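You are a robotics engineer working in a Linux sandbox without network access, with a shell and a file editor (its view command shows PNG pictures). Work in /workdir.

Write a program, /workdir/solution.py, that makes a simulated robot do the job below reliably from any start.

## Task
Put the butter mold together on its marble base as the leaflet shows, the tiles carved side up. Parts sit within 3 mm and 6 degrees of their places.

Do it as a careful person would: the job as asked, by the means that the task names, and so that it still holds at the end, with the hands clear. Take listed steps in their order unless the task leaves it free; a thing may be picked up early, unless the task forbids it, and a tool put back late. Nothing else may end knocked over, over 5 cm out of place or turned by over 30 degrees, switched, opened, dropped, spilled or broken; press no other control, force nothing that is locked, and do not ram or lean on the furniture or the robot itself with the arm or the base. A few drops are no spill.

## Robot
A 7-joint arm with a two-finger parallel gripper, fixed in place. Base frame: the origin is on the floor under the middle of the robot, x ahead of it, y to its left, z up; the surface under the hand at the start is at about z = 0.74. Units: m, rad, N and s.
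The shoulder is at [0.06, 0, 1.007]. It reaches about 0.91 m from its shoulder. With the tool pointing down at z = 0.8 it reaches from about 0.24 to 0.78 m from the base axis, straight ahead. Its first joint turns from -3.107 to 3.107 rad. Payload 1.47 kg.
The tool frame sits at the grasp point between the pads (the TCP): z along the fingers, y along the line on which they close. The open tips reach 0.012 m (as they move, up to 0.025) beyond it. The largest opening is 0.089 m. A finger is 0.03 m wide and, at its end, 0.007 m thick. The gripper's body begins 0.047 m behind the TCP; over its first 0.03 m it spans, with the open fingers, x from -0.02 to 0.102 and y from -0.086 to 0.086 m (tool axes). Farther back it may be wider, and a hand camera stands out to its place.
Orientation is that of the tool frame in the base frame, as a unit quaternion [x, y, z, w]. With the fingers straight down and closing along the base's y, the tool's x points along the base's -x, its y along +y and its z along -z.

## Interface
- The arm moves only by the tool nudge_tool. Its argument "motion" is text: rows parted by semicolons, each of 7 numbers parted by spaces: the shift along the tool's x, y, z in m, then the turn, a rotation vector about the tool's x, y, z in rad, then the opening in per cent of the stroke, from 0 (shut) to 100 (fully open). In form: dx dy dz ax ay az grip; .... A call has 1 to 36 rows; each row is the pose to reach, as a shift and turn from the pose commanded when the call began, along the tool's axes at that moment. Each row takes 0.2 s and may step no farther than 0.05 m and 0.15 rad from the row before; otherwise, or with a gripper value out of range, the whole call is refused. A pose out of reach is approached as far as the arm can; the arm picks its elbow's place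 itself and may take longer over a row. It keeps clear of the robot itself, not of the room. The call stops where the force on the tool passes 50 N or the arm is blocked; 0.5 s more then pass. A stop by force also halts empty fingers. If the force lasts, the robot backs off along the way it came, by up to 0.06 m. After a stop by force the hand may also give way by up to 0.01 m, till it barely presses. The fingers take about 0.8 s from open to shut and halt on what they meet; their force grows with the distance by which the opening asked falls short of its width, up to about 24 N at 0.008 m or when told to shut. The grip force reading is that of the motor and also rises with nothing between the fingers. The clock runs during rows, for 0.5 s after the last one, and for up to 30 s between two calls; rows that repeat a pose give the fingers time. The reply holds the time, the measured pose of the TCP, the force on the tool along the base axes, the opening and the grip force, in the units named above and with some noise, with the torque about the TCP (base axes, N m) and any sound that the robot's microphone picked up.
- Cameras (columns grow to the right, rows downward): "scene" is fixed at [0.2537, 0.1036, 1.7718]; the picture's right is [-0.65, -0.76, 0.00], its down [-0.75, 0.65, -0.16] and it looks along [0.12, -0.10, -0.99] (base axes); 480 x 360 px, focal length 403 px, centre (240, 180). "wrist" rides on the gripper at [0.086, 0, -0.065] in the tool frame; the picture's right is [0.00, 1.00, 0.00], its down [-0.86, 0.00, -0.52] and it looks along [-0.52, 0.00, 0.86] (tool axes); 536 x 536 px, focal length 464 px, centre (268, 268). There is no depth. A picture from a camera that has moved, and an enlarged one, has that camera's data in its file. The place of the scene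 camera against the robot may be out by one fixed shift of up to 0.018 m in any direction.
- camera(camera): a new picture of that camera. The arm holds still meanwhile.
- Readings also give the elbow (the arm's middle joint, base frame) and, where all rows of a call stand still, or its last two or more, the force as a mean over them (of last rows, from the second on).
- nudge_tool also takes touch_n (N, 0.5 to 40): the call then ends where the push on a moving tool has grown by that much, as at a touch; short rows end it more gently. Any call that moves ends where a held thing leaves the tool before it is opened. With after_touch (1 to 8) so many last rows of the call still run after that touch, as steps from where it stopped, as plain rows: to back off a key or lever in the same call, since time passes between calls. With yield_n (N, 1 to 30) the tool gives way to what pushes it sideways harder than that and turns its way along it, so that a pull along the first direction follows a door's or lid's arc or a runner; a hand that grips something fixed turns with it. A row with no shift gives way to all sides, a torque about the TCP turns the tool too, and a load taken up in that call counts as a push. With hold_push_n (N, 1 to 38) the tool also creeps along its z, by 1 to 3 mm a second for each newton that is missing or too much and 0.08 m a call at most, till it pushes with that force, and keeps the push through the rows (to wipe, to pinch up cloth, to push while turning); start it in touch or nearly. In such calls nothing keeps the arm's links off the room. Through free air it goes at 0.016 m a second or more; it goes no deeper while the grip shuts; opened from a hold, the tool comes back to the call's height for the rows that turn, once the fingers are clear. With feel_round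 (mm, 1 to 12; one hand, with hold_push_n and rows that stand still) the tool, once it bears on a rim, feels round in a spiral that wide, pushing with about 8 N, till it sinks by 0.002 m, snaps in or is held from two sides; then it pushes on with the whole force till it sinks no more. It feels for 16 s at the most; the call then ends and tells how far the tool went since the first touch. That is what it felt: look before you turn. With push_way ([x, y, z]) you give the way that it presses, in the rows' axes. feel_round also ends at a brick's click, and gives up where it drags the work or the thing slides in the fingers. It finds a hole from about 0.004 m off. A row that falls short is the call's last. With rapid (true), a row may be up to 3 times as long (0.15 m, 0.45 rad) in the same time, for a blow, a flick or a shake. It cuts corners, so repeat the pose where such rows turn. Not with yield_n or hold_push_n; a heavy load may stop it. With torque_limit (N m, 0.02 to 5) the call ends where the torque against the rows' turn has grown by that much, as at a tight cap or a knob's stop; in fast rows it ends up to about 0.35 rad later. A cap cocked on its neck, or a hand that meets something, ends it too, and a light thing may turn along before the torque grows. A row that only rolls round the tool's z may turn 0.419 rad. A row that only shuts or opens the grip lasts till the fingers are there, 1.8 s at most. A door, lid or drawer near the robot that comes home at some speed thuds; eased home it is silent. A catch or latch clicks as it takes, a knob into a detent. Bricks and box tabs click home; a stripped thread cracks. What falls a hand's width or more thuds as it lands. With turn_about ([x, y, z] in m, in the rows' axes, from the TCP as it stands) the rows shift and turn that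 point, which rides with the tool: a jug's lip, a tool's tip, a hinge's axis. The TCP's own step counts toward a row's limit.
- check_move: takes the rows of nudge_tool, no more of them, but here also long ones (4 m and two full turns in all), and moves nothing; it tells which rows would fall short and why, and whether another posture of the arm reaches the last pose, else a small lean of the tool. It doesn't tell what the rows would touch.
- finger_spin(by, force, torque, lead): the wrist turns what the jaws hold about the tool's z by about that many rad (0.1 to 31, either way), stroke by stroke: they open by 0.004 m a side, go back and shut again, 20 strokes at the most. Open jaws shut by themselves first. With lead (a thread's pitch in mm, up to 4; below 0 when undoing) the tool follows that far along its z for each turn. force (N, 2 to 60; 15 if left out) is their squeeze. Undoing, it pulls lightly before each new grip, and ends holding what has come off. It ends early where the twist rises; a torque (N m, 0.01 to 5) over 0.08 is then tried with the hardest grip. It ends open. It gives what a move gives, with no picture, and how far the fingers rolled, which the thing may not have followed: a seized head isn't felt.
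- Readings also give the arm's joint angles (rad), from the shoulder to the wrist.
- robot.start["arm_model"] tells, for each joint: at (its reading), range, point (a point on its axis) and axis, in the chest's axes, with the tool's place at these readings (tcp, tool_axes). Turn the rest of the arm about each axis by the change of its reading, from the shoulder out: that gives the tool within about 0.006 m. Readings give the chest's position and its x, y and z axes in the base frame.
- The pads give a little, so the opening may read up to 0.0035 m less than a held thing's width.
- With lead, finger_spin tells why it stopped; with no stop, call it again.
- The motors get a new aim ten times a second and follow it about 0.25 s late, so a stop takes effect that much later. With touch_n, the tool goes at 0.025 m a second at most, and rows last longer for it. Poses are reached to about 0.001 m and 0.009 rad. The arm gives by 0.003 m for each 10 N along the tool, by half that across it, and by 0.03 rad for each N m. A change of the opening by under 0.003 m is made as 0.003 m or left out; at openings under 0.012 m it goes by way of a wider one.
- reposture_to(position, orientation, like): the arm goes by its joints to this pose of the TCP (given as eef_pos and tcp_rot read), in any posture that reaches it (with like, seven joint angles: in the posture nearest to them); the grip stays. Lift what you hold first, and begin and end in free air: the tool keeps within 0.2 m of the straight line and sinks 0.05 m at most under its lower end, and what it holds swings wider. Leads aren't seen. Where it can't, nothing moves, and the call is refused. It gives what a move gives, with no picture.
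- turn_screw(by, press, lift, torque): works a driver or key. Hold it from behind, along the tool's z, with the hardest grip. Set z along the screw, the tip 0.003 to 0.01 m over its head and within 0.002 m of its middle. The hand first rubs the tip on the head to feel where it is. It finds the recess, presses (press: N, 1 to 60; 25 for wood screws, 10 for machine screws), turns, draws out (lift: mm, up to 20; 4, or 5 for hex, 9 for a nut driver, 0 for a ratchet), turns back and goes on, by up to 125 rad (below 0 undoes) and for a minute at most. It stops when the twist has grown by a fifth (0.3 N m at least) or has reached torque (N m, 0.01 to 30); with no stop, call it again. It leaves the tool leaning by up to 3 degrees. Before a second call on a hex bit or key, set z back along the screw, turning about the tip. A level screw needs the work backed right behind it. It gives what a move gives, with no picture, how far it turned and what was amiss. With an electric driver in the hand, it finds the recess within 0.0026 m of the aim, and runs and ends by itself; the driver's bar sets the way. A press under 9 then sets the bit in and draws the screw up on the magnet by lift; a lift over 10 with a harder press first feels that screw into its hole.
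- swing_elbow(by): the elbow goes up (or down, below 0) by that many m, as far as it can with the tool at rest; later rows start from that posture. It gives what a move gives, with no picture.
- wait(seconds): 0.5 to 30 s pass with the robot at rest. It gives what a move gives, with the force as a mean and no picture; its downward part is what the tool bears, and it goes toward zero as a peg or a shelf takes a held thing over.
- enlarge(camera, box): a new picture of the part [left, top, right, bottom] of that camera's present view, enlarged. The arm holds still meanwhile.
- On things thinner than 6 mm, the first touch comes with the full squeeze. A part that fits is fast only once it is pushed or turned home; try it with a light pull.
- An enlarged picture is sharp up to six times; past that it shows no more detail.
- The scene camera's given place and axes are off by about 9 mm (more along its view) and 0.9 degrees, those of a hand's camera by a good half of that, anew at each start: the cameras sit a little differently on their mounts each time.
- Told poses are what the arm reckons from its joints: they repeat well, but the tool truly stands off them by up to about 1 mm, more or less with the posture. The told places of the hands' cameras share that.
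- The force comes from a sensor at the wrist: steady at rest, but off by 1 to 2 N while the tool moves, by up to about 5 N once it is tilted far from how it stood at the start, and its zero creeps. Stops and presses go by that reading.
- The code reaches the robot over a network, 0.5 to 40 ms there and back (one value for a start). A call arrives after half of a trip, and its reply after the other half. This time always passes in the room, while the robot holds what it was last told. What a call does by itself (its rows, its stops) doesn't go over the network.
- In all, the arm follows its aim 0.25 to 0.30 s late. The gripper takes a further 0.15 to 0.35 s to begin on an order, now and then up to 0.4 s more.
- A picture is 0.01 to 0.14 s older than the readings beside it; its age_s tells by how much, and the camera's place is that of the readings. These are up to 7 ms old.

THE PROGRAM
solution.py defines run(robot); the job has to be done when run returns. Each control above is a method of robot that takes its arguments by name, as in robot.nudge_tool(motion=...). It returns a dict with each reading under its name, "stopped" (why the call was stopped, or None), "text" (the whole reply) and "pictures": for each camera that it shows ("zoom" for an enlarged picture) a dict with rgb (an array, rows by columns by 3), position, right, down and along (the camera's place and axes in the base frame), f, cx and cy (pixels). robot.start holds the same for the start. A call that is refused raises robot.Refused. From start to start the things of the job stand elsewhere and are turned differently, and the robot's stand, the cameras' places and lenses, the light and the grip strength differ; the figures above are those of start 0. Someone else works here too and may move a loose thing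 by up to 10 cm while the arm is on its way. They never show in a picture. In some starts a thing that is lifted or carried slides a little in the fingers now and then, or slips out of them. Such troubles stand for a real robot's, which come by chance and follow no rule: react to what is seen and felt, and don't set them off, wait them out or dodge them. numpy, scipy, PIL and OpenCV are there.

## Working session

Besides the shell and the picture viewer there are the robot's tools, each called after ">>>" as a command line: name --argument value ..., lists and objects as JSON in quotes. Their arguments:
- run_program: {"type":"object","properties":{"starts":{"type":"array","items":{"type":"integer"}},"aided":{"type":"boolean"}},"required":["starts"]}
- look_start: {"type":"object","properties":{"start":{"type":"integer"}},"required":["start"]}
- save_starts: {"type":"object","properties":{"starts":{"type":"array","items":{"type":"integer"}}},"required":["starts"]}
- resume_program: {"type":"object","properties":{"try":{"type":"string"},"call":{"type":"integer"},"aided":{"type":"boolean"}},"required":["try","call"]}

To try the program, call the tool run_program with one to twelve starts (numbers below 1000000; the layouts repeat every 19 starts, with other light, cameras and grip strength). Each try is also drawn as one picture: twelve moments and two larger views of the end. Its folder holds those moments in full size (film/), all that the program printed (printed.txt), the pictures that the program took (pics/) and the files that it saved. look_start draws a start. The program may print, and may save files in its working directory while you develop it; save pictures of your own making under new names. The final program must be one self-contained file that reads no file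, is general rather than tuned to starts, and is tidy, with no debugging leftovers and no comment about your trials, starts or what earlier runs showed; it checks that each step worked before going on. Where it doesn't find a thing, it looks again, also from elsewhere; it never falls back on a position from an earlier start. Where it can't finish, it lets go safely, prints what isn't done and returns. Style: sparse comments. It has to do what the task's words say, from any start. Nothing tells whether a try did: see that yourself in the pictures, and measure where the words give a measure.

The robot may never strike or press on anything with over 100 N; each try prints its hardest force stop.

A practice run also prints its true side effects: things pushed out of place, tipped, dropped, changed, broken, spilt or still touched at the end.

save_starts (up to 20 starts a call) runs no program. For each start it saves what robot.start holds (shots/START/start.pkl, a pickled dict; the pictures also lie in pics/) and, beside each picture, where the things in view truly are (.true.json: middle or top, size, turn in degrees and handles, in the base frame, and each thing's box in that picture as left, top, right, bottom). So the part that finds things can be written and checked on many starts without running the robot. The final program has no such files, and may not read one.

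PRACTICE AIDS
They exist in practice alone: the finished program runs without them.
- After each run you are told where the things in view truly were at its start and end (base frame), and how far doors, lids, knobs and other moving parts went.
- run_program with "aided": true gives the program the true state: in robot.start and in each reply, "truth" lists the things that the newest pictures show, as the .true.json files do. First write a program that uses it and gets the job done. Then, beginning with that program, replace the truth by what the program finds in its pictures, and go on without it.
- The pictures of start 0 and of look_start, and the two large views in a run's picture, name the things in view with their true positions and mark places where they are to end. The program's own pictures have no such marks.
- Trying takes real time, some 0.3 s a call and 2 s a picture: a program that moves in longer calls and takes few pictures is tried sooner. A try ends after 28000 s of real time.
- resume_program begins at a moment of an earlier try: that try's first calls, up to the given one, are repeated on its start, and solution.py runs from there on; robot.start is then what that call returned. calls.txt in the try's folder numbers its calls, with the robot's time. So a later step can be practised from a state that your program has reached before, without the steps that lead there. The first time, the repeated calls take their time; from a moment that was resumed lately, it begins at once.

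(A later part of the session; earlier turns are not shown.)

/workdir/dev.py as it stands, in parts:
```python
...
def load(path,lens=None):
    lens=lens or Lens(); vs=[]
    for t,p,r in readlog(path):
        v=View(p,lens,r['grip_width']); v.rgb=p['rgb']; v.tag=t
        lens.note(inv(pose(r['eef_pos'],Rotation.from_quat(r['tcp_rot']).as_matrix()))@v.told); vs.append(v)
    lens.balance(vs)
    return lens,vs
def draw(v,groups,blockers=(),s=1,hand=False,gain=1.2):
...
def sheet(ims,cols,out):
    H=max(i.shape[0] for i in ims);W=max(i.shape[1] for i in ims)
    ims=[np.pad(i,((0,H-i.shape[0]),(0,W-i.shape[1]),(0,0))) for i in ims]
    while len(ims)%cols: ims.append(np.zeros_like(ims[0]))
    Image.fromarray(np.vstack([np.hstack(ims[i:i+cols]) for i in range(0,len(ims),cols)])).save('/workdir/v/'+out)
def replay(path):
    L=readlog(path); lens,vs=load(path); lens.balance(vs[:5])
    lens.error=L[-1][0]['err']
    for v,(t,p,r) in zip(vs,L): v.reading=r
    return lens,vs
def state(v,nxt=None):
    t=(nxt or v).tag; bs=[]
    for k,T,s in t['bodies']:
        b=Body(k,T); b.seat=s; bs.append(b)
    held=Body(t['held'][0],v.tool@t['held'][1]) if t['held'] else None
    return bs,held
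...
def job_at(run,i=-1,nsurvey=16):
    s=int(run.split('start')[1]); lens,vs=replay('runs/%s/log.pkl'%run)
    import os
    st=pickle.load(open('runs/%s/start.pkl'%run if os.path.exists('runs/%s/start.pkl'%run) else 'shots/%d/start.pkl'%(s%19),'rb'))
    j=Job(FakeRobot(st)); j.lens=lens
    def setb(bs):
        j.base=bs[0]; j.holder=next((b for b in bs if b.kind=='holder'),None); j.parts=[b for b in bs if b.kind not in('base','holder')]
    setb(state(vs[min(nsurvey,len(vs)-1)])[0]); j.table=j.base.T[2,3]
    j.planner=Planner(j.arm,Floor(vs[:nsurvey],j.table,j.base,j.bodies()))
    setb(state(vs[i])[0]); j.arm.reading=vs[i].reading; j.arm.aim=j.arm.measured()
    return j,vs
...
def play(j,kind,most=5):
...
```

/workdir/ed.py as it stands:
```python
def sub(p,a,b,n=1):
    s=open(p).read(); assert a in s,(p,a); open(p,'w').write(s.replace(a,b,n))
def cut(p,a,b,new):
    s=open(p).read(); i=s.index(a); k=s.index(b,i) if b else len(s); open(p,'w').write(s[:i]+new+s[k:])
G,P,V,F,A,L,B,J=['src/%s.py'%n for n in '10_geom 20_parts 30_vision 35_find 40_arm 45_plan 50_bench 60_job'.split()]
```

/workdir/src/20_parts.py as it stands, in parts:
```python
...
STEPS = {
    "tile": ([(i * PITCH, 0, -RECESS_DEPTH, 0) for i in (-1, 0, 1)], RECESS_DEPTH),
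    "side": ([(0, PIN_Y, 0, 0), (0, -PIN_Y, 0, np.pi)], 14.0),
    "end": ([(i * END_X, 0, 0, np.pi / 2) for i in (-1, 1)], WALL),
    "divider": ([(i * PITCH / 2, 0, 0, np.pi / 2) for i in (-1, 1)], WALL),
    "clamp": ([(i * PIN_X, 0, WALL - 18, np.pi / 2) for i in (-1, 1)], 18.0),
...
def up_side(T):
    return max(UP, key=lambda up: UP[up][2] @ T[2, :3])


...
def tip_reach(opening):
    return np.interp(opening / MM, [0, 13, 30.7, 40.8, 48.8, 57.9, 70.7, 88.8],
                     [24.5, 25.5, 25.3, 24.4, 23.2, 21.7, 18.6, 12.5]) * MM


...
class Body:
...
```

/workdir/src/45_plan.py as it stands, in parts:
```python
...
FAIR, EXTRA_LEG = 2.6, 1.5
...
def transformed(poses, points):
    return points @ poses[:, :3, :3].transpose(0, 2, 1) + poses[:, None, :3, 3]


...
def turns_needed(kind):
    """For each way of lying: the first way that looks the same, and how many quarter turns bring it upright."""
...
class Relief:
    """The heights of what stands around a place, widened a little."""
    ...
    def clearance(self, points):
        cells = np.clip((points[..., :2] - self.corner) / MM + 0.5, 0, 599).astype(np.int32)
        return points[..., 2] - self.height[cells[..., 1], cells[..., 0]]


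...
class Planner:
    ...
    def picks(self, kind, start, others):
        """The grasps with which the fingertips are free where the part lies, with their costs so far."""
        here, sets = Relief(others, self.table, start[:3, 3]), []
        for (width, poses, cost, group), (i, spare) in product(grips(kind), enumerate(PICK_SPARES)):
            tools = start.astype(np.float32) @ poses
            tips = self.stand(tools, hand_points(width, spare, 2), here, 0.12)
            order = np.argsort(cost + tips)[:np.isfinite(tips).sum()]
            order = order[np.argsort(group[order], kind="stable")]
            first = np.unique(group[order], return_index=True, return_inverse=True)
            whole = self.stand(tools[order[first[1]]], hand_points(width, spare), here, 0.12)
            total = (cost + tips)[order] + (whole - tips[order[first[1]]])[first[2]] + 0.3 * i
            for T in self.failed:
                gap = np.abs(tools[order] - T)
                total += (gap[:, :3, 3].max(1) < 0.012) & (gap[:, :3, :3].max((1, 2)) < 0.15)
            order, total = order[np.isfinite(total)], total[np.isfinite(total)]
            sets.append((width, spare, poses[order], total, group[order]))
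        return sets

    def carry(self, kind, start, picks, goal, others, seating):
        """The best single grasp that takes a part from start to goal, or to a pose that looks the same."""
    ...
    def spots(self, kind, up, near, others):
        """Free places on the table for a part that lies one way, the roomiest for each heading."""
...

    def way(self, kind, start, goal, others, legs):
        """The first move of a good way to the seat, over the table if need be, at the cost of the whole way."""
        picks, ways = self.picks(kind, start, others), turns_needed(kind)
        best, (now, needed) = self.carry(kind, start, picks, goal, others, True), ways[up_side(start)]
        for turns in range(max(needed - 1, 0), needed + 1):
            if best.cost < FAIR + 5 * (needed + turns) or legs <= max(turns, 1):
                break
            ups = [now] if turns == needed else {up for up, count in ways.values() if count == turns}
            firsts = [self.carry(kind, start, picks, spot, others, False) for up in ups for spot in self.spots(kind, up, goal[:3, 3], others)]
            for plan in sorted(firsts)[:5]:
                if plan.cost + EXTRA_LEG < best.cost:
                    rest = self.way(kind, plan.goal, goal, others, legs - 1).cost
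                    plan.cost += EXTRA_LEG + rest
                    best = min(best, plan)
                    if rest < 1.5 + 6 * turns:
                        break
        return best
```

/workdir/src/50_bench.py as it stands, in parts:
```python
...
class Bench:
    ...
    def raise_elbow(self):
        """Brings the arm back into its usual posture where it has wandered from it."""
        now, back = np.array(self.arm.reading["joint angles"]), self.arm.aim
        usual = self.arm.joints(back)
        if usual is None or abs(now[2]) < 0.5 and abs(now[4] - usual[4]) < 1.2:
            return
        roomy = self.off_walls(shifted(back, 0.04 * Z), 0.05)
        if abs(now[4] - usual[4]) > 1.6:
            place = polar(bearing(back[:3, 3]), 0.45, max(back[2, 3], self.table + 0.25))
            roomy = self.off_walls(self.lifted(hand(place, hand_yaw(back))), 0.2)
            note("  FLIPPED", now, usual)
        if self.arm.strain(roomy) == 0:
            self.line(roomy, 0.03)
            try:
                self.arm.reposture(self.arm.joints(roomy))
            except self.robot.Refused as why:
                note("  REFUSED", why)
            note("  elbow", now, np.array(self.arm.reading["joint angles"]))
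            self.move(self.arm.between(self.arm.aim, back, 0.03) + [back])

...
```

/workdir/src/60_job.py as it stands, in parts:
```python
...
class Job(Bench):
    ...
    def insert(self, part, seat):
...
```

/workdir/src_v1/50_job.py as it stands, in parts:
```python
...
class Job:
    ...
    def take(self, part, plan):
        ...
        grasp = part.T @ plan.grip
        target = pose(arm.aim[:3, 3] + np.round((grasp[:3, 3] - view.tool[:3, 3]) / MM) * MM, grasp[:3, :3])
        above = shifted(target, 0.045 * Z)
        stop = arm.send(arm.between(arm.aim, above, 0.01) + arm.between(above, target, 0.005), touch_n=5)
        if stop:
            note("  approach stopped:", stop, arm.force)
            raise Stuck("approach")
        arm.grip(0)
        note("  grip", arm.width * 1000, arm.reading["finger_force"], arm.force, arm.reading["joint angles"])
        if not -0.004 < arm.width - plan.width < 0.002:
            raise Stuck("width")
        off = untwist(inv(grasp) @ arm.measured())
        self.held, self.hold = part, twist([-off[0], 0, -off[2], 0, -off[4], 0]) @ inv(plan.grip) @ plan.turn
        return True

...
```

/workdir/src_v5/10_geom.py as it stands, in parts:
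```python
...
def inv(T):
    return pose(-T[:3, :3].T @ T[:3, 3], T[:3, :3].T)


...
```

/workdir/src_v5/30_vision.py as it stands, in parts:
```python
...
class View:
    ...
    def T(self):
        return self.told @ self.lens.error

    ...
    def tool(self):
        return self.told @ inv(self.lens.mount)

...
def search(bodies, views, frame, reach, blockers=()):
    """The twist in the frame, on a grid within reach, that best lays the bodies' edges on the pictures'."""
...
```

View /workdir/v/a.png

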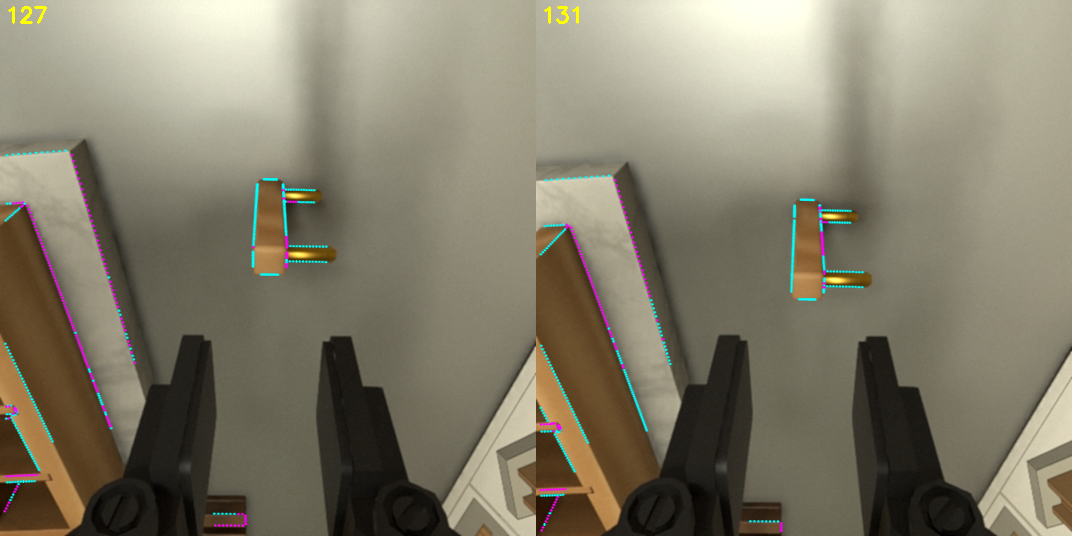

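```bash
cd /workdir && cat > /tmp/e.py <<'E'
import sys; sys.path.insert(0,'/workdir')
from ed import *
sub(L,'''        here, sets = Relief(others, self.table, start[:3, 3]), []
''','''        here, itself = (Relief(bodies, self.table, start[:3, 3]) for bodies in (others, [Body(kind, start)]))
        sets = []
''')
sub(L,'''here, 0.12)
            order = np.argsort(cost + tips)[:np.isfinite(tips).sum()]
''','''here, 0.12)
            ends = [(x, y * (width + spare + 0.007), tip_reach(width + spare)) for x in np.linspace(-0.015, 0.015, 7) for y in (-0.5, 0.5)]
            cost = cost + 3 * (itself.clearance(transformed(tools, np.array(ends))).min(1) < 0)
            order = np.argsort(cost + tips)[:np.isfinite(tips).sum()]
''')
cut(L,"    def way(",None,'''    def way(self, kind, start, goal, others, legs, shifted_already=False):
        """The first move of a good way to the seat, over the table if need be, at the cost of the whole way."""
        picks, ways = self.picks(kind, start, others), turns_needed(kind)
        best, (now, needed) = self.carry(kind, start, picks, goal, others, True), ways[up_side(start)]
        for turns in range(max(needed - 1, 0), needed + 1 - shifted_already):
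            if best.cost < FAIR + 5 * (needed + turns) or legs <= max(turns, 1):
                break
            ups = [now] if turns == needed else {up for up, count in ways.values() if count == turns}
            firsts = [self.carry(kind, start, picks, spot, others, False)
                      for up in ups for spot in self.spots(kind, up, goal[:3, 3], others)]
            for plan in sorted(firsts)[:8]:
                if plan.cost + EXTRA_LEG < best.cost:
                    rest = self.way(kind, plan.goal, goal, others, legs - 1, turns == needed).cost
                    plan.cost += EXTRA_LEG + rest
                    best = min(best, plan)
                    if rest < 1.5 + 5 * turns:
                        break
        return best
''')
E
python3 /tmp/e.py; cat > /tmp/t1.py <<'E'
exec(open('/workdir/dev.py').read())
j,vs=job_at('026_start80',131); t=time.time()
print(play(j,'clamp'),time.time()-t)
j,vs=job_at('023_start102',104); t=time.time()
j.parts=[p for p in j.parts if not(p.kind=='clamp' and p.seat is None and p.T[2,2]>0)]
print(play(j,'clamp'),time.time()-t)
for run in ['025_start%d'%s for s in (106,107,108,109,110,111,112,113)]+['026_start80','026_start84']:
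    j,vs=job_at(run,16); t=time.time()
    print(run,' '.join(play(j,k) for k in STEPS),round(time.time()-t))
E
python3 /tmp/t1.py
```

```text
[6.1 w12/16 -0>-0 +x][4.1 w12/16 -15>75 +z][0.3 w12/16 -0>-0 S] 17.349018812179565
[9.8 w12/16 -15>75 +x][6.1 w12/16 60>-30 S] 3.198371410369873
025_start106 [0.3 w41/16 1>0 S][0.4 w41/16 -0>-0 S][0.4 w41/16 0>0 S] [0.0 w13/16 0>-0 S][0.0 w13/16 0>-0 S] [0.0 w9/16 0>-0 S][0.0 w9/16 0>-0 S] [0.0 w5/16 0>-0 S][0.0 w5/16 0>-0 S] [0.3 w12/16 -0>-0 S][0.4 w12/16 0>-0 S] [0.1 w22/16 0>0 S] 34
025_start107 [0.4 w41/16 0>-0 S][0.4 w41/16 0>-0 S][3.1 w41/16 30>30 +z][0.4 w41/16 -0>-0 S] [0.0 w13/16 -0>0 S][0.0 w13/16 -0>-0 S] [0.0 w9/16 0>-0 S][0.0 w9/16 -0>-0 S] [0.0 w5/16 -0>-0 S][0.0 w5/16 0>-0 S] [0.3 w12/16 0>-0 S][0.4 w12/16 -0>0 S] [0.1 w22/16 -0>-0 S] 23
025_start108 [0.3 w41/16 0>0 S][0.4 w41/16 0>-0 S][0.4 w41/16 -0>0 S] [0.0 w13/16 0>-0 S][0.3 w13/16 0>0 S] [0.0 w9/16 0>-0 S][0.0 w9/16 0>-0 S] [0.0 w5/16 0>-0 S][0.0 w5/16 0>-0 S] [0.3 w12/16 0>0 S][0.3 w12/16 -0>-0 S] [0.1 w22/16 0>0 S] 23
025_start109 [0.3 w41/16 0>0 S][0.4 w41/16 0>0 S][0.4 w41/16 0>0 S] [0.1 w13/16 0>-0 S][0.0 w13/16 0>-0 S] [0.0 w9/16 0>-0 S][0.0 w9/16 0>0 S] [0.0 w5/16 0>-0 S][0.0 w5/16 0>-0 S] [0.3 w12/16 0>-0 S][1.1 w68/16 0>0 S] [0.1 w22/16 0>0 S] 23
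025_start110 [0.3 w41/16 0>-0 S][0.4 w41/16 -0>-0 S][3.0 w41/16 30>30 +z][0.4 w41/16 -0>-0 S] [0.0 w13/16 -0>-0 S][0.0 w13/16 -0>-0 S] [0.0 w9/16 0>-0 S][0.0 w9/16 0>-0 S] [0.0 w5/16 -0>-0 S][0.0 w5/16 -0>-0 S] [0.3 w12/16 0>-0 S][0.4 w12/16 0>-0 S] [0.1 w22/16 0>0 S] 24
025_start111 [0.4 w41/16 0>0 S][0.4 w41/16 0>0 S][1.4 w41/16 15>15 S] [0.0 w13/16 -0>0 S][0.0 w13/16 0>-0 S] [0.0 w9/16 0>-0 S][0.0 w9/16 0>-0 S] [0.0 w5/16 -0>-0 S][0.0 w5/16 0>-0 S] [0.3 w12/16 -0>0 S][1.7 w68/16 -15>-15 S] [0.1 w22/16 0>-0 S] 19
025_start112 [0.3 w41/16 0>-0 S][0.4 w41/16 -0>-0 S][3.1 w41/16 30>30 +z][0.4 w41/16 -0>-0 S] [0.0 w13/16 -0>-0 S][0.6 w13/16 15>15 S] [0.0 w9/16 0>-0 S][0.0 w9/16 0>-0 S] [0.0 w5/16 0>-0 S][0.0 w5/16 0>-0 S] [0.3 w12/16 -0>-0 S][0.3 w12/16 -0>-0 S] [0.1 w22/16 -0>-0 S] 21
025_start113 [0.3 w41/16 0>-0 S][0.4 w41/16 0>0 S][0.4 w41/16 0>-0 S] [0.0 w13/16 -0>-0 S][0.1 w13/16 -0>-0 S] [0.0 w9/16 0>-0 S][0.0 w9/16 0>-0 S] [0.0 w5/16 0>-0 S][0.0 w5/16 0>-0 S] [0.3 w12/16 0>-0 S][0.3 w12/16 0>-0 S] [0.1 w22/16 0>-0 S] 19
026_start80 [0.4 w41/16 0>-0 S][1.6 w41/16 -15>-15 S][1.7 w41/16 -15>-15 S] [0.0 w13/16 0>0 S][0.0 w13/16 0>-0 S] [0.0 w9/16 -0>-0 S][0.0 w9/16 0>-0 S] [0.0 w5/16 0>-0 S][0.0 w5/16 0>-0 S] [0.3 w12/16 -0>-0 S][0.8 w12/16 0>-0 S] [0.1 w22/16 0>0 S] 22
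026_start84 [0.3 w41/16 0>0 S][0.4 w41/16 -0>-0 S][0.4 w41/16 0>-0 S] [0.0 w13/16 0>0 S][0.0 w13/16 0>-0 S] [0.0 w9/16 0>-0 S][0.0 w9/16 0>-0 S] [0.0 w5/16 0>-0 S][0.0 w5/16 0>-0 S] [0.3 w12/16 0>-0 S][0.3 w12/16 0>-0 S] [0.1 w22/16 0>0 S] 23
```

```bash
cd /workdir && python3 - <<'E'
import glob,re
tot=trig=0
for f in sorted(glob.glob('runs/026_*/notes.txt')):
    L=[l.strip() for l in open(f) if ' seated ' in l]
    for a,b in zip(L,L[1:]):
        wa,wb=a.split(),b.split()
        if wa[4]=='1' and wb[4]!='1':
            sa,ca,fa=float(wa[2]),float(wa[3]),float(wa[-1]); sb,fb=float(wb[2]),float(wb[-1])
            t=sa<0.8 or ca<0.55 or ('OFF' in a and fa>max(sa+0.07,0.6))
            bad=sb<=0.5 or ('OFF' in b and fb>max(sb+0.07,0.6))
            tot+=1; trig+=t
            if bad or t: print(f[5:-10],'TRIG' if t else 'MISSED','BAD' if bad else 'ok',re.sub(' +',' ',a),'||',' '.join(wb[2:4]),fb)
print(tot,trig)
E
sed -n '/^\[41\] tile/,/^\[5[0-9]\] tile/p' runs/026_start99/notes.txt | cut -c1-170
```

```text
026_start107 TRIG BAD [20] seated 0.6 0.53 1 free [ 2.2 4.4 3.5 -7. -3.6 -1.5] OFF 0.97 || 0.44 0.59 0.93
026_start107 TRIG BAD [109] seated 0.31 0.43 1 free [-11.8 0.5 1. -3.5 -8.2 26.1] OFF 0.4 || 0.19 0.12 0.36
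026_start113 TRIG BAD [21] seated 0.51 0.47 1 free [ -0.4 -3.2 1.5 -78.9 2.6 -10. ] OFF 0.93 || 0.35 0.39 0.82
026_start113 TRIG ok [72] seated 0.82 0.44 1 free [ -0.7 -0.1 0.3 -0.9 -17.2 -0.9] 0.96 || 0.9 0.93 0.93
026_start113 TRIG ok [90] seated 0.87 0.44 1 free [ -0.9 0.5 1.8 -1.4 -17.3 -2.9] OFF 1.0 || 0.89 0.77 0.88
026_start113 TRIG ok [99] seated 0.85 0.44 1 free [ -0.3 0.4 2.7 2.7 -47.9 5.3] OFF 0.98 || 0.92 0.85 0.97
026_start113 TRIG BAD [108] seated 0.54 0.32 1 free [-5.3 -0.9 -1.4 -1.8 81.6 -9.9] OFF 0.84 || 0.39 0.06 0.53
026_start113 TRIG ok [145] seated 0.76 0.54 1 free [ 2.4 0.3 -2. 7.3 53.5 1.9] 0.89 || 0.9 0.92 0.89
026_start80 TRIG BAD [20] seated 0.57 0.53 1 free [-3.3 -3.6 3.5 4.6 18. -8.5] OFF 1.0 || 0.36 0.3 0.91
026_start80 TRIG BAD [107] seated 0.28 0.43 1 free [ -9.7 -2. 2.2 -11. 30.2 25.2] OFF 0.53 || 0.23 0.09 0.31
026_start84 TRIG BAD [20] seated 0.46 0.23 1 free [ 0.1 -5.1 2.5 -92.7 -8.7 14.9] OFF 0.99 || 0.44 0.22 0.73
026_start84 TRIG ok [70] seated 0.85 0.44 1 free [ 1. -0.3 -0.7 0.1 0.5 -1.9] 1.0 || 0.97 0.95 0.96
026_start84 TRIG BAD [103] seated 0.31 0.54 1 free [-11.4 1.9 3.7 -13.3 -33.3 -1.1] OFF 0.51 || 0.24 0.21 0.44
026_start90 TRIG BAD [20] seated 0.46 0.33 1 free [ 0.2 -3.9 1.5 -76.2 -2.5 -2.9] OFF 0.94 || 0.42 0.41 0.89
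026_start90 TRIG ok [98] seated 0.84 0.44 1 free [ 1.1 0.5 0.7 -0.1 -22.6 0.7] 1.0 || 0.95 0.96 0.97
026_start90 TRIG BAD [106] seated 0.36 0.43 1 free [ -8.4 2. 1.6 -36.3 1.5 8.3] OFF 0.32 || 0.27 0.34 0.31
026_start90 TRIG ok [130] seated 0.71 0.75 1 free [ 0. 0.2 -0.1 22.6 -25.7 -0.2] 0.76 || 0.83 0.79 0.85
026_start99 TRIG BAD [21] seated 0.5 0.7 1 free [-3.9 -0.2 1.4 0. 83.7 5.8] OFF 0.85 || 0.39 0.73 0.89
026_start99 TRIG BAD [47] seated 0.55 0.52 1 free [-4.3 0.7 1.4 9.7 71.1 -3.1] OFF 1.0 || 0.48 0.4 0.89
026_start99 TRIG ok [97] seated 0.85 0.44 1 free [ 0.4 -0. 1.1 -3.9 -12.8 -0.9] 0.98 || 0.96 0.9 0.97
026_start99 TRIG BAD [115] seated 0.71 0.43 1 free [10.8 0.5 0.4 7.5 16.5 -2. ] OFF 0.98 || 0.57 0.46 0.88
026_start99 TRIG ok [133] seated 0.72 0.86 1 free [ 0.4 0.2 -0.3 -1.2 14.8 2.1] 0.77 || 0.85 0.9 0.84
026_start99 TRIG ok [148] seated 0.79 0.62 1 free [ 0.3 -0. -1.6 6.7 -10.6 3.1] 0.89 || 0.8 0.9 0.79
83 23
[41] tile [235.1 101.8 748.3] seat 1 cost 1.7 lean -15 > -15 +z +z w41 t 213.6
[42]   seen [0.2 0.3 0.3 1.6 0.3 0.8] 0.89
[43]   pinch 40.9 [-0.6  0.1  0.2 -0.2 -1.9 -0.2] 0.76 120
[44]   mold [ 0.2 -0.3  0.4  1.6  1.4  2.7] 0.64 370
[44]   steer [  0.4   1.1 -53.2] [ 0.4 -0.1  0. ]
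[45]   steer [ 0.8 -0.2 -0.7] [-0.9 -0.3 -0.2]
[46]   hold 0.53 0.48 wide [ -1.7  -0.1   1.6  -0.4 160.6  -0.4] 0.68 0.86
[46]   steer [-0.3 -4.5 -1.5] [-9.  -0.9 -0.1]
[46]   down 6.8 [-0.2 -0.3  0.7]
[46]   felt 0 [ 0.  -0.7 -1. ] [-2.9 -0.7  5.8] 
[46]   down 5.9 [-0.3 -0.4  0.4]
[46]   felt 1 [-0.2  1.1 -1. ] [-1.5 -0.9  4.7] 
[46]   down 4.4 [-0.2 -0.4  0.3]
[46]   felt 2 [-3.2 -1.4 -2.6] [-4.1  1.  13.9] 
[46]   down 1.8 [ 0.5 -0.4  1.2]
[47]   mold [ 0.6  2.5  0.8  0.9 -0.3  3.3] 0.78 421
[47]   seated 0.55 0.52 1 free [-4.3  0.7  1.4  9.7 71.1 -3.1] OFF 1.0
[50]   seated 0.48 0.4 4 free [-4.7  0.8  1.6  0.4 82.6 -5. ] OFF 0.89
[50] tile [370.8 -20.9 770. ] seat 1 cost 0.5 lean -5 > -0 +z +z w41 t 287.8
```

```bash
cd /workdir && cat > /tmp/t1.py <<'E'
exec(open('/workdir/dev.py').read())
lens,vs=replay('runs/026_start99/log.pkl')
ims=[]
for i in (44,45,46):
    v=vs[i]; bs,held=state(v)
    ims.append(draw(v,[held],[],2)[400:1000,250:830])
bs,held=state(vs[46]); 
sheet(ims,3,'a.png')
E
python3 /tmp/t1.py
```

```text
(no output)
```

View /workdir/v/a.png

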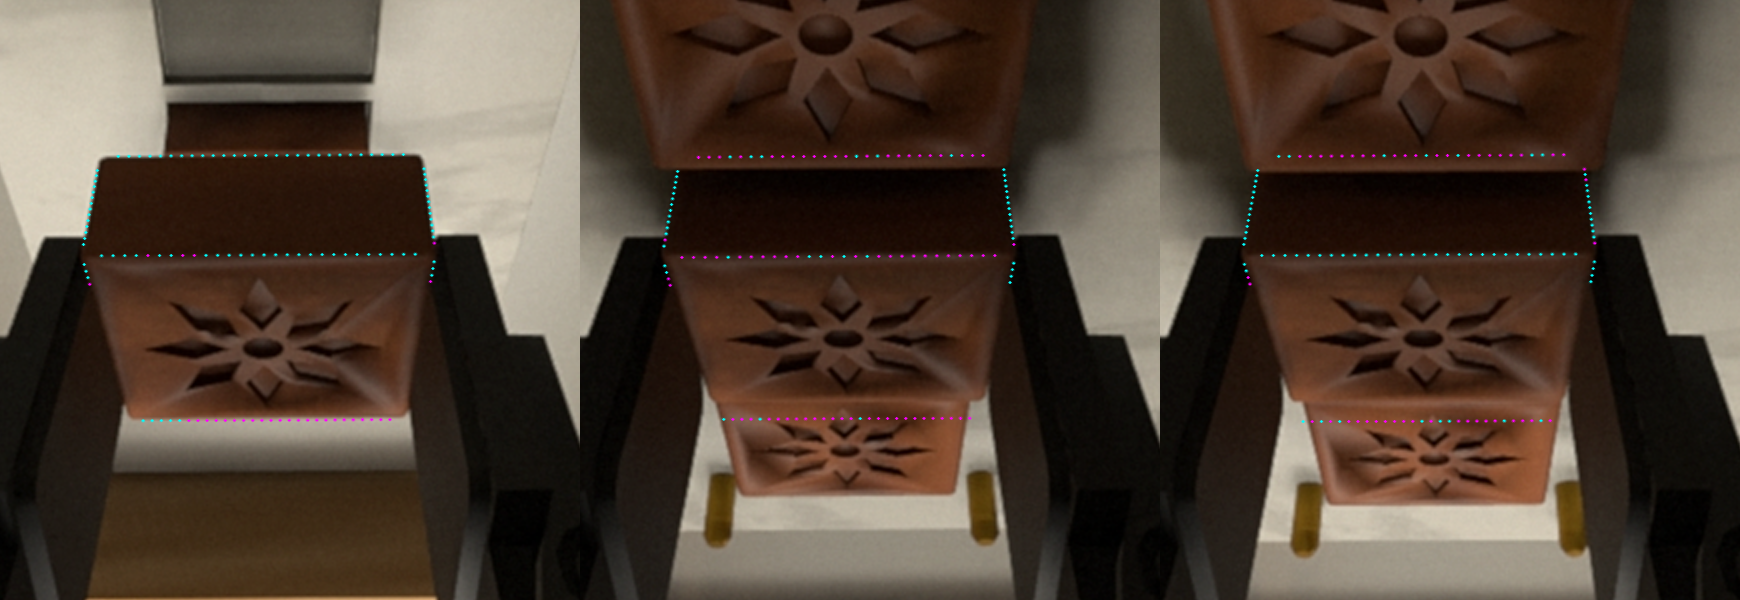

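```bash
cd /workdir && for d in runs/*_start{4,23,42,61,80,99}; do [ -f $d/notes.txt ] && { echo == $d; grep -A9 "tile \[23[0-9]" $d/notes.txt | cut -c1-140 | head -11; }; done; python3 - <<'E'
exec(open('/workdir/dev.py').read())
lens,vs=replay('runs/026_start99/log.pkl')
for i in (43,44,45,46):
    r=vs[i].reading; print(i,r['time'],r['eef_pos'],r['joint angles'],r['force'],r['grip_width'],r['finger_force'],r['stopped'])
bs,held=state(vs[44]); print(inv(held.T)@vs[44].tool)
E
```

```text
== runs/018_start42
[15]   found tile [233.7 102.6 749.3] up [ 0. -0.  1.] 0.79
[15]   found clamp [ 547.3 -388.8  757.5] up [ 0. -0.  1.] 0.78
[15]   found clamp [547.  -80.1 755.3] up [0. 0. 1.] 0.73
[15] tile [536.4 100.1 748.7] seat 2 cost 0.4 lean 0 > 0 +z +z w41 t 53.0
[15]   elbow -0.69 [ 0.2  0.1  0.   2.1 -0.   0.9 -0.1]
[16]   seen [-0.4  0.1  0.7  1.8  0.3 -5.2] 0.96
[17]   pinch 40.7 [ 0.2  0.6  0.2 -0.1 -2.7  0.5] 0.92 130
[18]   steer [ -0.1  -0.6 -54.7] [ 0.  -0.2  0.1]
[19]   steer [-0.2  0.6 -0.3] [ 0.  -0.1 -0. ]
[19]   down 0.7 [0.4 0.1 0.5]
--
== runs/020_start61
[15]   found tile [235.1 102.6 748.5] up [0. 0. 1.] 0.99
[15]   found tile [538.2 100.  748.9] up [ 0. -0.  1.] 0.99
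[15]   found tile [267.1   5.9 748.2] up [-0. -0.  1.] 0.96
[15]   found clamp [548.8 -80.8 755.3] up [0. 0. 1.] 0.82
[15]   found clamp [ 550.1 -391.5  754.6] up [ 0. -0.  1.] 0.78
[15] tile [538.2 100.  748.9] seat 2 cost 0.4 lean 0 > -0 +z +z w41 t 56.8
[15]   elbow [-0.6  0.3  0.9  2.1 -0.3  0.8  0.1] [ 0.2  0.1  0.   2.1 -0.   0.9 -0.1]
[16]   seen [-0.2 -0.3  0.4  0.   2.3 -2.6] 0.95
[17]   pinch 40.9 [-0.2  0.4 -0.3  0.6  1.4 -0.2] 0.81 144
[17]   SHAKEN [ 29.  -49.9   0.    0.    0.   39.6]
--
== runs/021_start80
[15]   found tile [234.5 102.  747.8] up [0. 0. 1.] 0.97
[15]   found tile [537.8  98.9 747.3] up [0. 0. 1.] 0.95
[15]   found tile [266.4   5.3 747.6] up [-0. -0.  1.] 0.94
[15]   found clamp [548.  -81.9 754.4] up [0. 0. 1.] 0.79
[15]   found clamp [ 548.7 -391.9  754.7] up [ 0. -0.  1.] 0.67
[15] tile [537.8  98.9 747.3] seat 2 cost 0.4 lean 0 > -0 +z +z w41 t 54.1
[15]   elbow [ 0.9  0.2 -0.7  2.1  0.2  0.8 -0.3] [ 0.2  0.1  0.   2.1 -0.   0.9 -0.1]
[16]   seen [-0.7  0.   0.9 -0.5  3.7 -2.8] 0.94
[17]   pinch 40.9 [-0.2 -0.2 -0.2 -0.7  0.  -1.2] 0.82 122
[18]   steer [  0.9  -0.4 -53.8] [-0.  -0.2 -0.1]
--
== runs/026_start80
[15]   found tile [234.5 102.  748.1] up [0. 0. 1.] 0.96
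[15]   found tile [537.7  99.  747.3] up [0. 0. 1.] 0.95
[15]   found tile [266.3   5.4 747.8] up [-0. -0.  1.] 0.95
[15]   found clamp [548.  -81.8 754.3] up [-0.  0.  1.] 0.77
[15]   found clamp [ 548.8 -392.   754.4] up [ 0. -0.  1.] 0.68
[15]   found side [330.1 240.4 763.9] up [-0. -0.  1.] 0.97
[15]   found side [548.4 335.6 764.5] up [ 0. -0.  1.] 0.86
[15]   found presser [ 322.3 -288.8  768.8] up [-0.  0.  1.] 0.96
[15]   found end [ 449.  -179.8  768.5] up [0. 0. 1.] 0.94
[15]   found end [ 448.9 -219.9  768.8] up [-0. -0.  1.] 0.89
--
== runs/023_start99
[15]   found tile [235.3 101.8 748.4] up [-0.  0.  1.] 0.98
[15]   found tile [538.5  99.7 748.5] up [-0. -0.  1.] 0.97
[15]   found tile [267.2   5.4 748.1] up [-0. -0.  1.] 0.92
[15]   found clamp [549.1 -81.  755.6] up [-0.  0.  1.] 0.82
[15]   found clamp [ 550.8 -391.4  755.1] up [ 0. -0.  1.] 0.73
[15] tile [538.5  99.7 748.5] seat 2 cost 0.4 lean 0 > 0 +z +z w41 t 58.9
[15]   elbow [-0.6  0.3  0.9  2.1 -0.3  0.8  0.1] [ 0.2  0.1  0.   2.1 -0.   0.9 -0.1]
[16]   seen [ 0.2  0.9  0.1  2.4  0.3 -0.1] 0.93
[17]   pinch 40.9 [-0.4 -0.1 -0.3  0.2 -1.3 -0.3] 0.8 120
[18]   steer [  0.    0.4 -53.5] [ 0.1 -0.2  0. ]
--
== runs/026_start99
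[15]   found tile [235.4 101.8 748.5] up [0. 0. 1.] 0.98
[15]   found tile [538.4  99.6 748.8] up [-0. -0.  1.] 0.97
[15]   found tile [267.2   5.4 748.1] up [-0.  0.  1.] 0.92
[15]   found clamp [549.1 -81.  755.6] up [-0.  0.  1.] 0.82
[15]   found clamp [ 550.6 -391.4  755.2] up [ 0. -0.  1.] 0.74
[15]   found side [330.5 240.3 764.7] up [-0. -0.  1.] 0.99
[15]   found side [548.4 336.3 765.3] up [0. 0. 1.] 0.91
[15]   found presser [ 324.  -288.4  769.1] up [-0.  0.  1.] 0.96
[15]   found end [ 450.4 -219.3  769.4] up [-0. -0.  1.] 0.94
[15]   found end [ 450.2 -179.2  769.5] up [ 0. -0.  1.] 0.92
--
43 227.5 [0.238, 0.1053, 0.7737] [0.452, -0.257, 0.113, 2.934, 0.009, 0.73, -0.096] [-0.5, 0.1, 0.5] 0.0409 27.7 None
44 232.6 [0.3737, -0.022, 0.8528] [-0.099, -0.279, -0.115, 2.684, 0.298, 0.84, 1.061] [-0.7, -0.6, 0.4] 0.0409 27.5 None
45 235.6 [0.3736, -0.021, 0.8001] [-0.068, -0.117, -0.126, 2.719, 0.407, 0.663, 0.949] [-0.4, -0.2, 0.0] 0.0409 27.6 None
46 236.9 [0.375, -0.0204, 0.7992] [-0.065, -0.117, -0.119, 2.723, 0.398, 0.648, 0.965] [-0.4, -0.5, 0.1] 0.0409 28.2 None
[[-0.97 -0.    0.26 -0.  ]
 [-0.    1.   -0.    0.  ]
 [-0.26 -0.   -0.97  0.03]
 [ 0.    0.    0.    1.  ]]
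```

```bash
cd /workdir && for d in runs/018_start42 runs/020_start61 runs/021_start80 runs/023_start99 runs/026_start80; do echo == $d; grep -A9 "\] tile \[23[0-9]" $d/notes.txt | cut -c1-140 | head -10; done; cat > /tmp/t1.py <<'E'
exec(open('/workdir/dev.py').read())
import re
ims=[]
for d in ('021_start80','023_start99','026_start80'):
    lens,vs=replay('runs/%s/log.pkl'%d)
    i=[int(l.split(']')[0][1:]) for l in open('runs/%s/notes.txt'%d) if re.search(r'\] tile \[23',l)][0]
    for k in (i+2,i+3,i+4):
        v=vs[k]; bs,held=state(vs[i+3]); held=Body('tile',v.tool@vs[i+3].tag['held'][1])
        ims.append(draw(v,[held],[],1.5)[330:700,200:620])
sheet(ims,3,'a.png')
E
python3 /tmp/t1.py
```

```text
== runs/018_start42
[26] tile [233.7 102.6 749.3] seat 1 cost 1.7 lean -15 > -15 +z +z w41 t 125.2
[27]   seen [-0.1 -0.8  0.6 -1.3 -0.6 -3. ] 0.98
[28]   pinch 40.7 [-1.   0.5 -0.1  0.2 -6.7  0.9] 0.7 127
[29]   steer [  0.7  -0.9 -53.9] [-0.2  0.1  0.2]
[30]   steer [ 0.2 -0.7  0.1] [-0.3  0.1  0.2]
[31]   steer [-0.4  0.6  0.3] [-0.2  0.1  0.3]
[31]   down 0.3 [ 0.  -0.7  0.2]
[32]   seated 0.9 134 free [ 0.3 -0.1  0.7  3.6 13.  -2. ] 0.97
[32] side [328.8 240.3 766.8] seat 0 cost 0.0 lean 0 > 0 +z +z w13 t 150.6
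[33]   seen [-0.8 -0.2 -1.2  1.1 -0.  -0.7] 0.93
== runs/020_start61
[29] tile [235.1 102.6 748.5] seat 1 cost 1.7 lean -15 > -15 +z +z w41 t 171.9
[30]   seen [-0.4 -0.3  0.4  0.1 -1.   2.8] 0.95
[31]   pinch 40.9 [-0.   0.2  0.3 -0.1 -8.3 -1.6] 0.71 145
[31]   SHAKEN [  33.2   76.1    0.     0.     0.  -142.8]
[32]   mold [-0.2  0.2  0.1 -0.  -0.1  1.1] 0.08 423
[35]   find mold [ 0.1 -0.1 -0.  -0.  -0.   0.1] 0.7366010077874484 2183
[36]   hold 0.51 0.55 wide [ -0.7   0.   -2.2  -0.1 -58.6  -0.5] 0.86 0.95
[36]   mold [-0.1 -0.3 -0.2  0.7  0.4 -3.4] 0.65 425
[36]   steer [ -1.1  -0.1 -52.8] [ 3.3  0.6 -0.6]
[37]   steer [ 0.  -0.3  0.2] [0.4 0.1 0.3]
== runs/021_start80
[26] tile [234.5 102.  747.8] seat 1 cost 1.7 lean -15 > -15 +z +z w41 t 149.2
[27]   seen [-0.3  0.5 -0.1  2.8  0.9  2.7] 0.9
[28]   pinch 40.9 [-0.  -0.1  0.8 -0.8 -2.6 -1.1] 0.66 118
[29]   mold [-0.1 -0.5  0.7  0.1 -0.6  3.9] 0.65 434
[29]   steer [  0.8   0.9 -53.8] [ 0.2  0.1 -0.2]
[30]   hold 0.47 0.43 wide [  2.8   0.    6.4  -0.7 242.7  -0.4] 0.74 0.89
[30]   steer [-0.3 -1.1 -7.4] [-13.9  -1.4  -0.4]
[31]   mold [-0.   0.2  0.5  0.8 -1.   2.8] 0.61 300
[31]   steer [-0.2 -0.8 -2.4] [-5.3 -0.3  0.2]
[32]   hold 0.43 0.4 wide [   0.2    0.1   -3.9   -0.  -133.4    0.2] 0.66 0.76
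== runs/023_start99
[26] tile [235.3 101.8 748.4] seat 1 cost 1.7 lean -15 > -15 +z +z w41 t 130.1
[27]   seen [-0.5  0.3  0.1 -0.1  1.7  0.5] 0.88
[28]   pinch 41.2 [-1.4 -0.1  0.1 -0.3 -0.8  1. ] 0.77 136
[29]   steer [  0.6   1.2 -53.7] [-0.   0.2 -0.6]
[30]   steer [-0.1 -0.3  0.8] [-0.1  0.1  0. ]
[30]   down 2.1 [-0.8  0.1  1.3]
[30]   felt 0 [-0.1 -0.2 -2.3] [-4.3 -1.3  5. ] 
[30]   down -0.1 [-0.9 -0.2  0.5]
[31]   seated 0.97 132 free [ 0.8 -0.2  0.5 -5.9 11.9  0.8] 0.98
[31] side [330.6 240.3 764.8] seat 0 cost 0.0 lean 0 > 0 +z +z w13 t 158.3
== runs/026_start80
[41] tile [234.4 102.  747.8] seat 1 cost 1.7 lean -15 > -15 +z +z w41 t 207.7
[42]   seen [-0.2  0.5 -0.1  2.4 -0.2 -0.6] 0.9
[43]   pinch 40.9 [-0.   0.1  0.6 -0.1 -3.1 -0. ] 0.68 122
[44]   mold [-0.2  0.5  0.3 -0.2 -0.2 -1.1] 0.62 432
[44]   steer [ -0.2  -0.1 -53.2] [ 0.4  0.2 -0.1]
[45]   hold 0.52 0.45 wide [ 0.3  0.   2.2 -0.1 94.3 -0.1] 0.58 0.67
[45]   steer [-0.4 -0.6 -0.3] [-0.2  0.3  0. ]
[46]   hold 0.49 0.42 wide [ 0.7 -0.   2.5 -0.7 96.3 -0.4] 0.59 0.68
[46]   steer [ 0.2  0.4 -0.5] [-0.2  0.4  0. ]
[46]   down 2.5 [-0.1  0.4  0.3]
```

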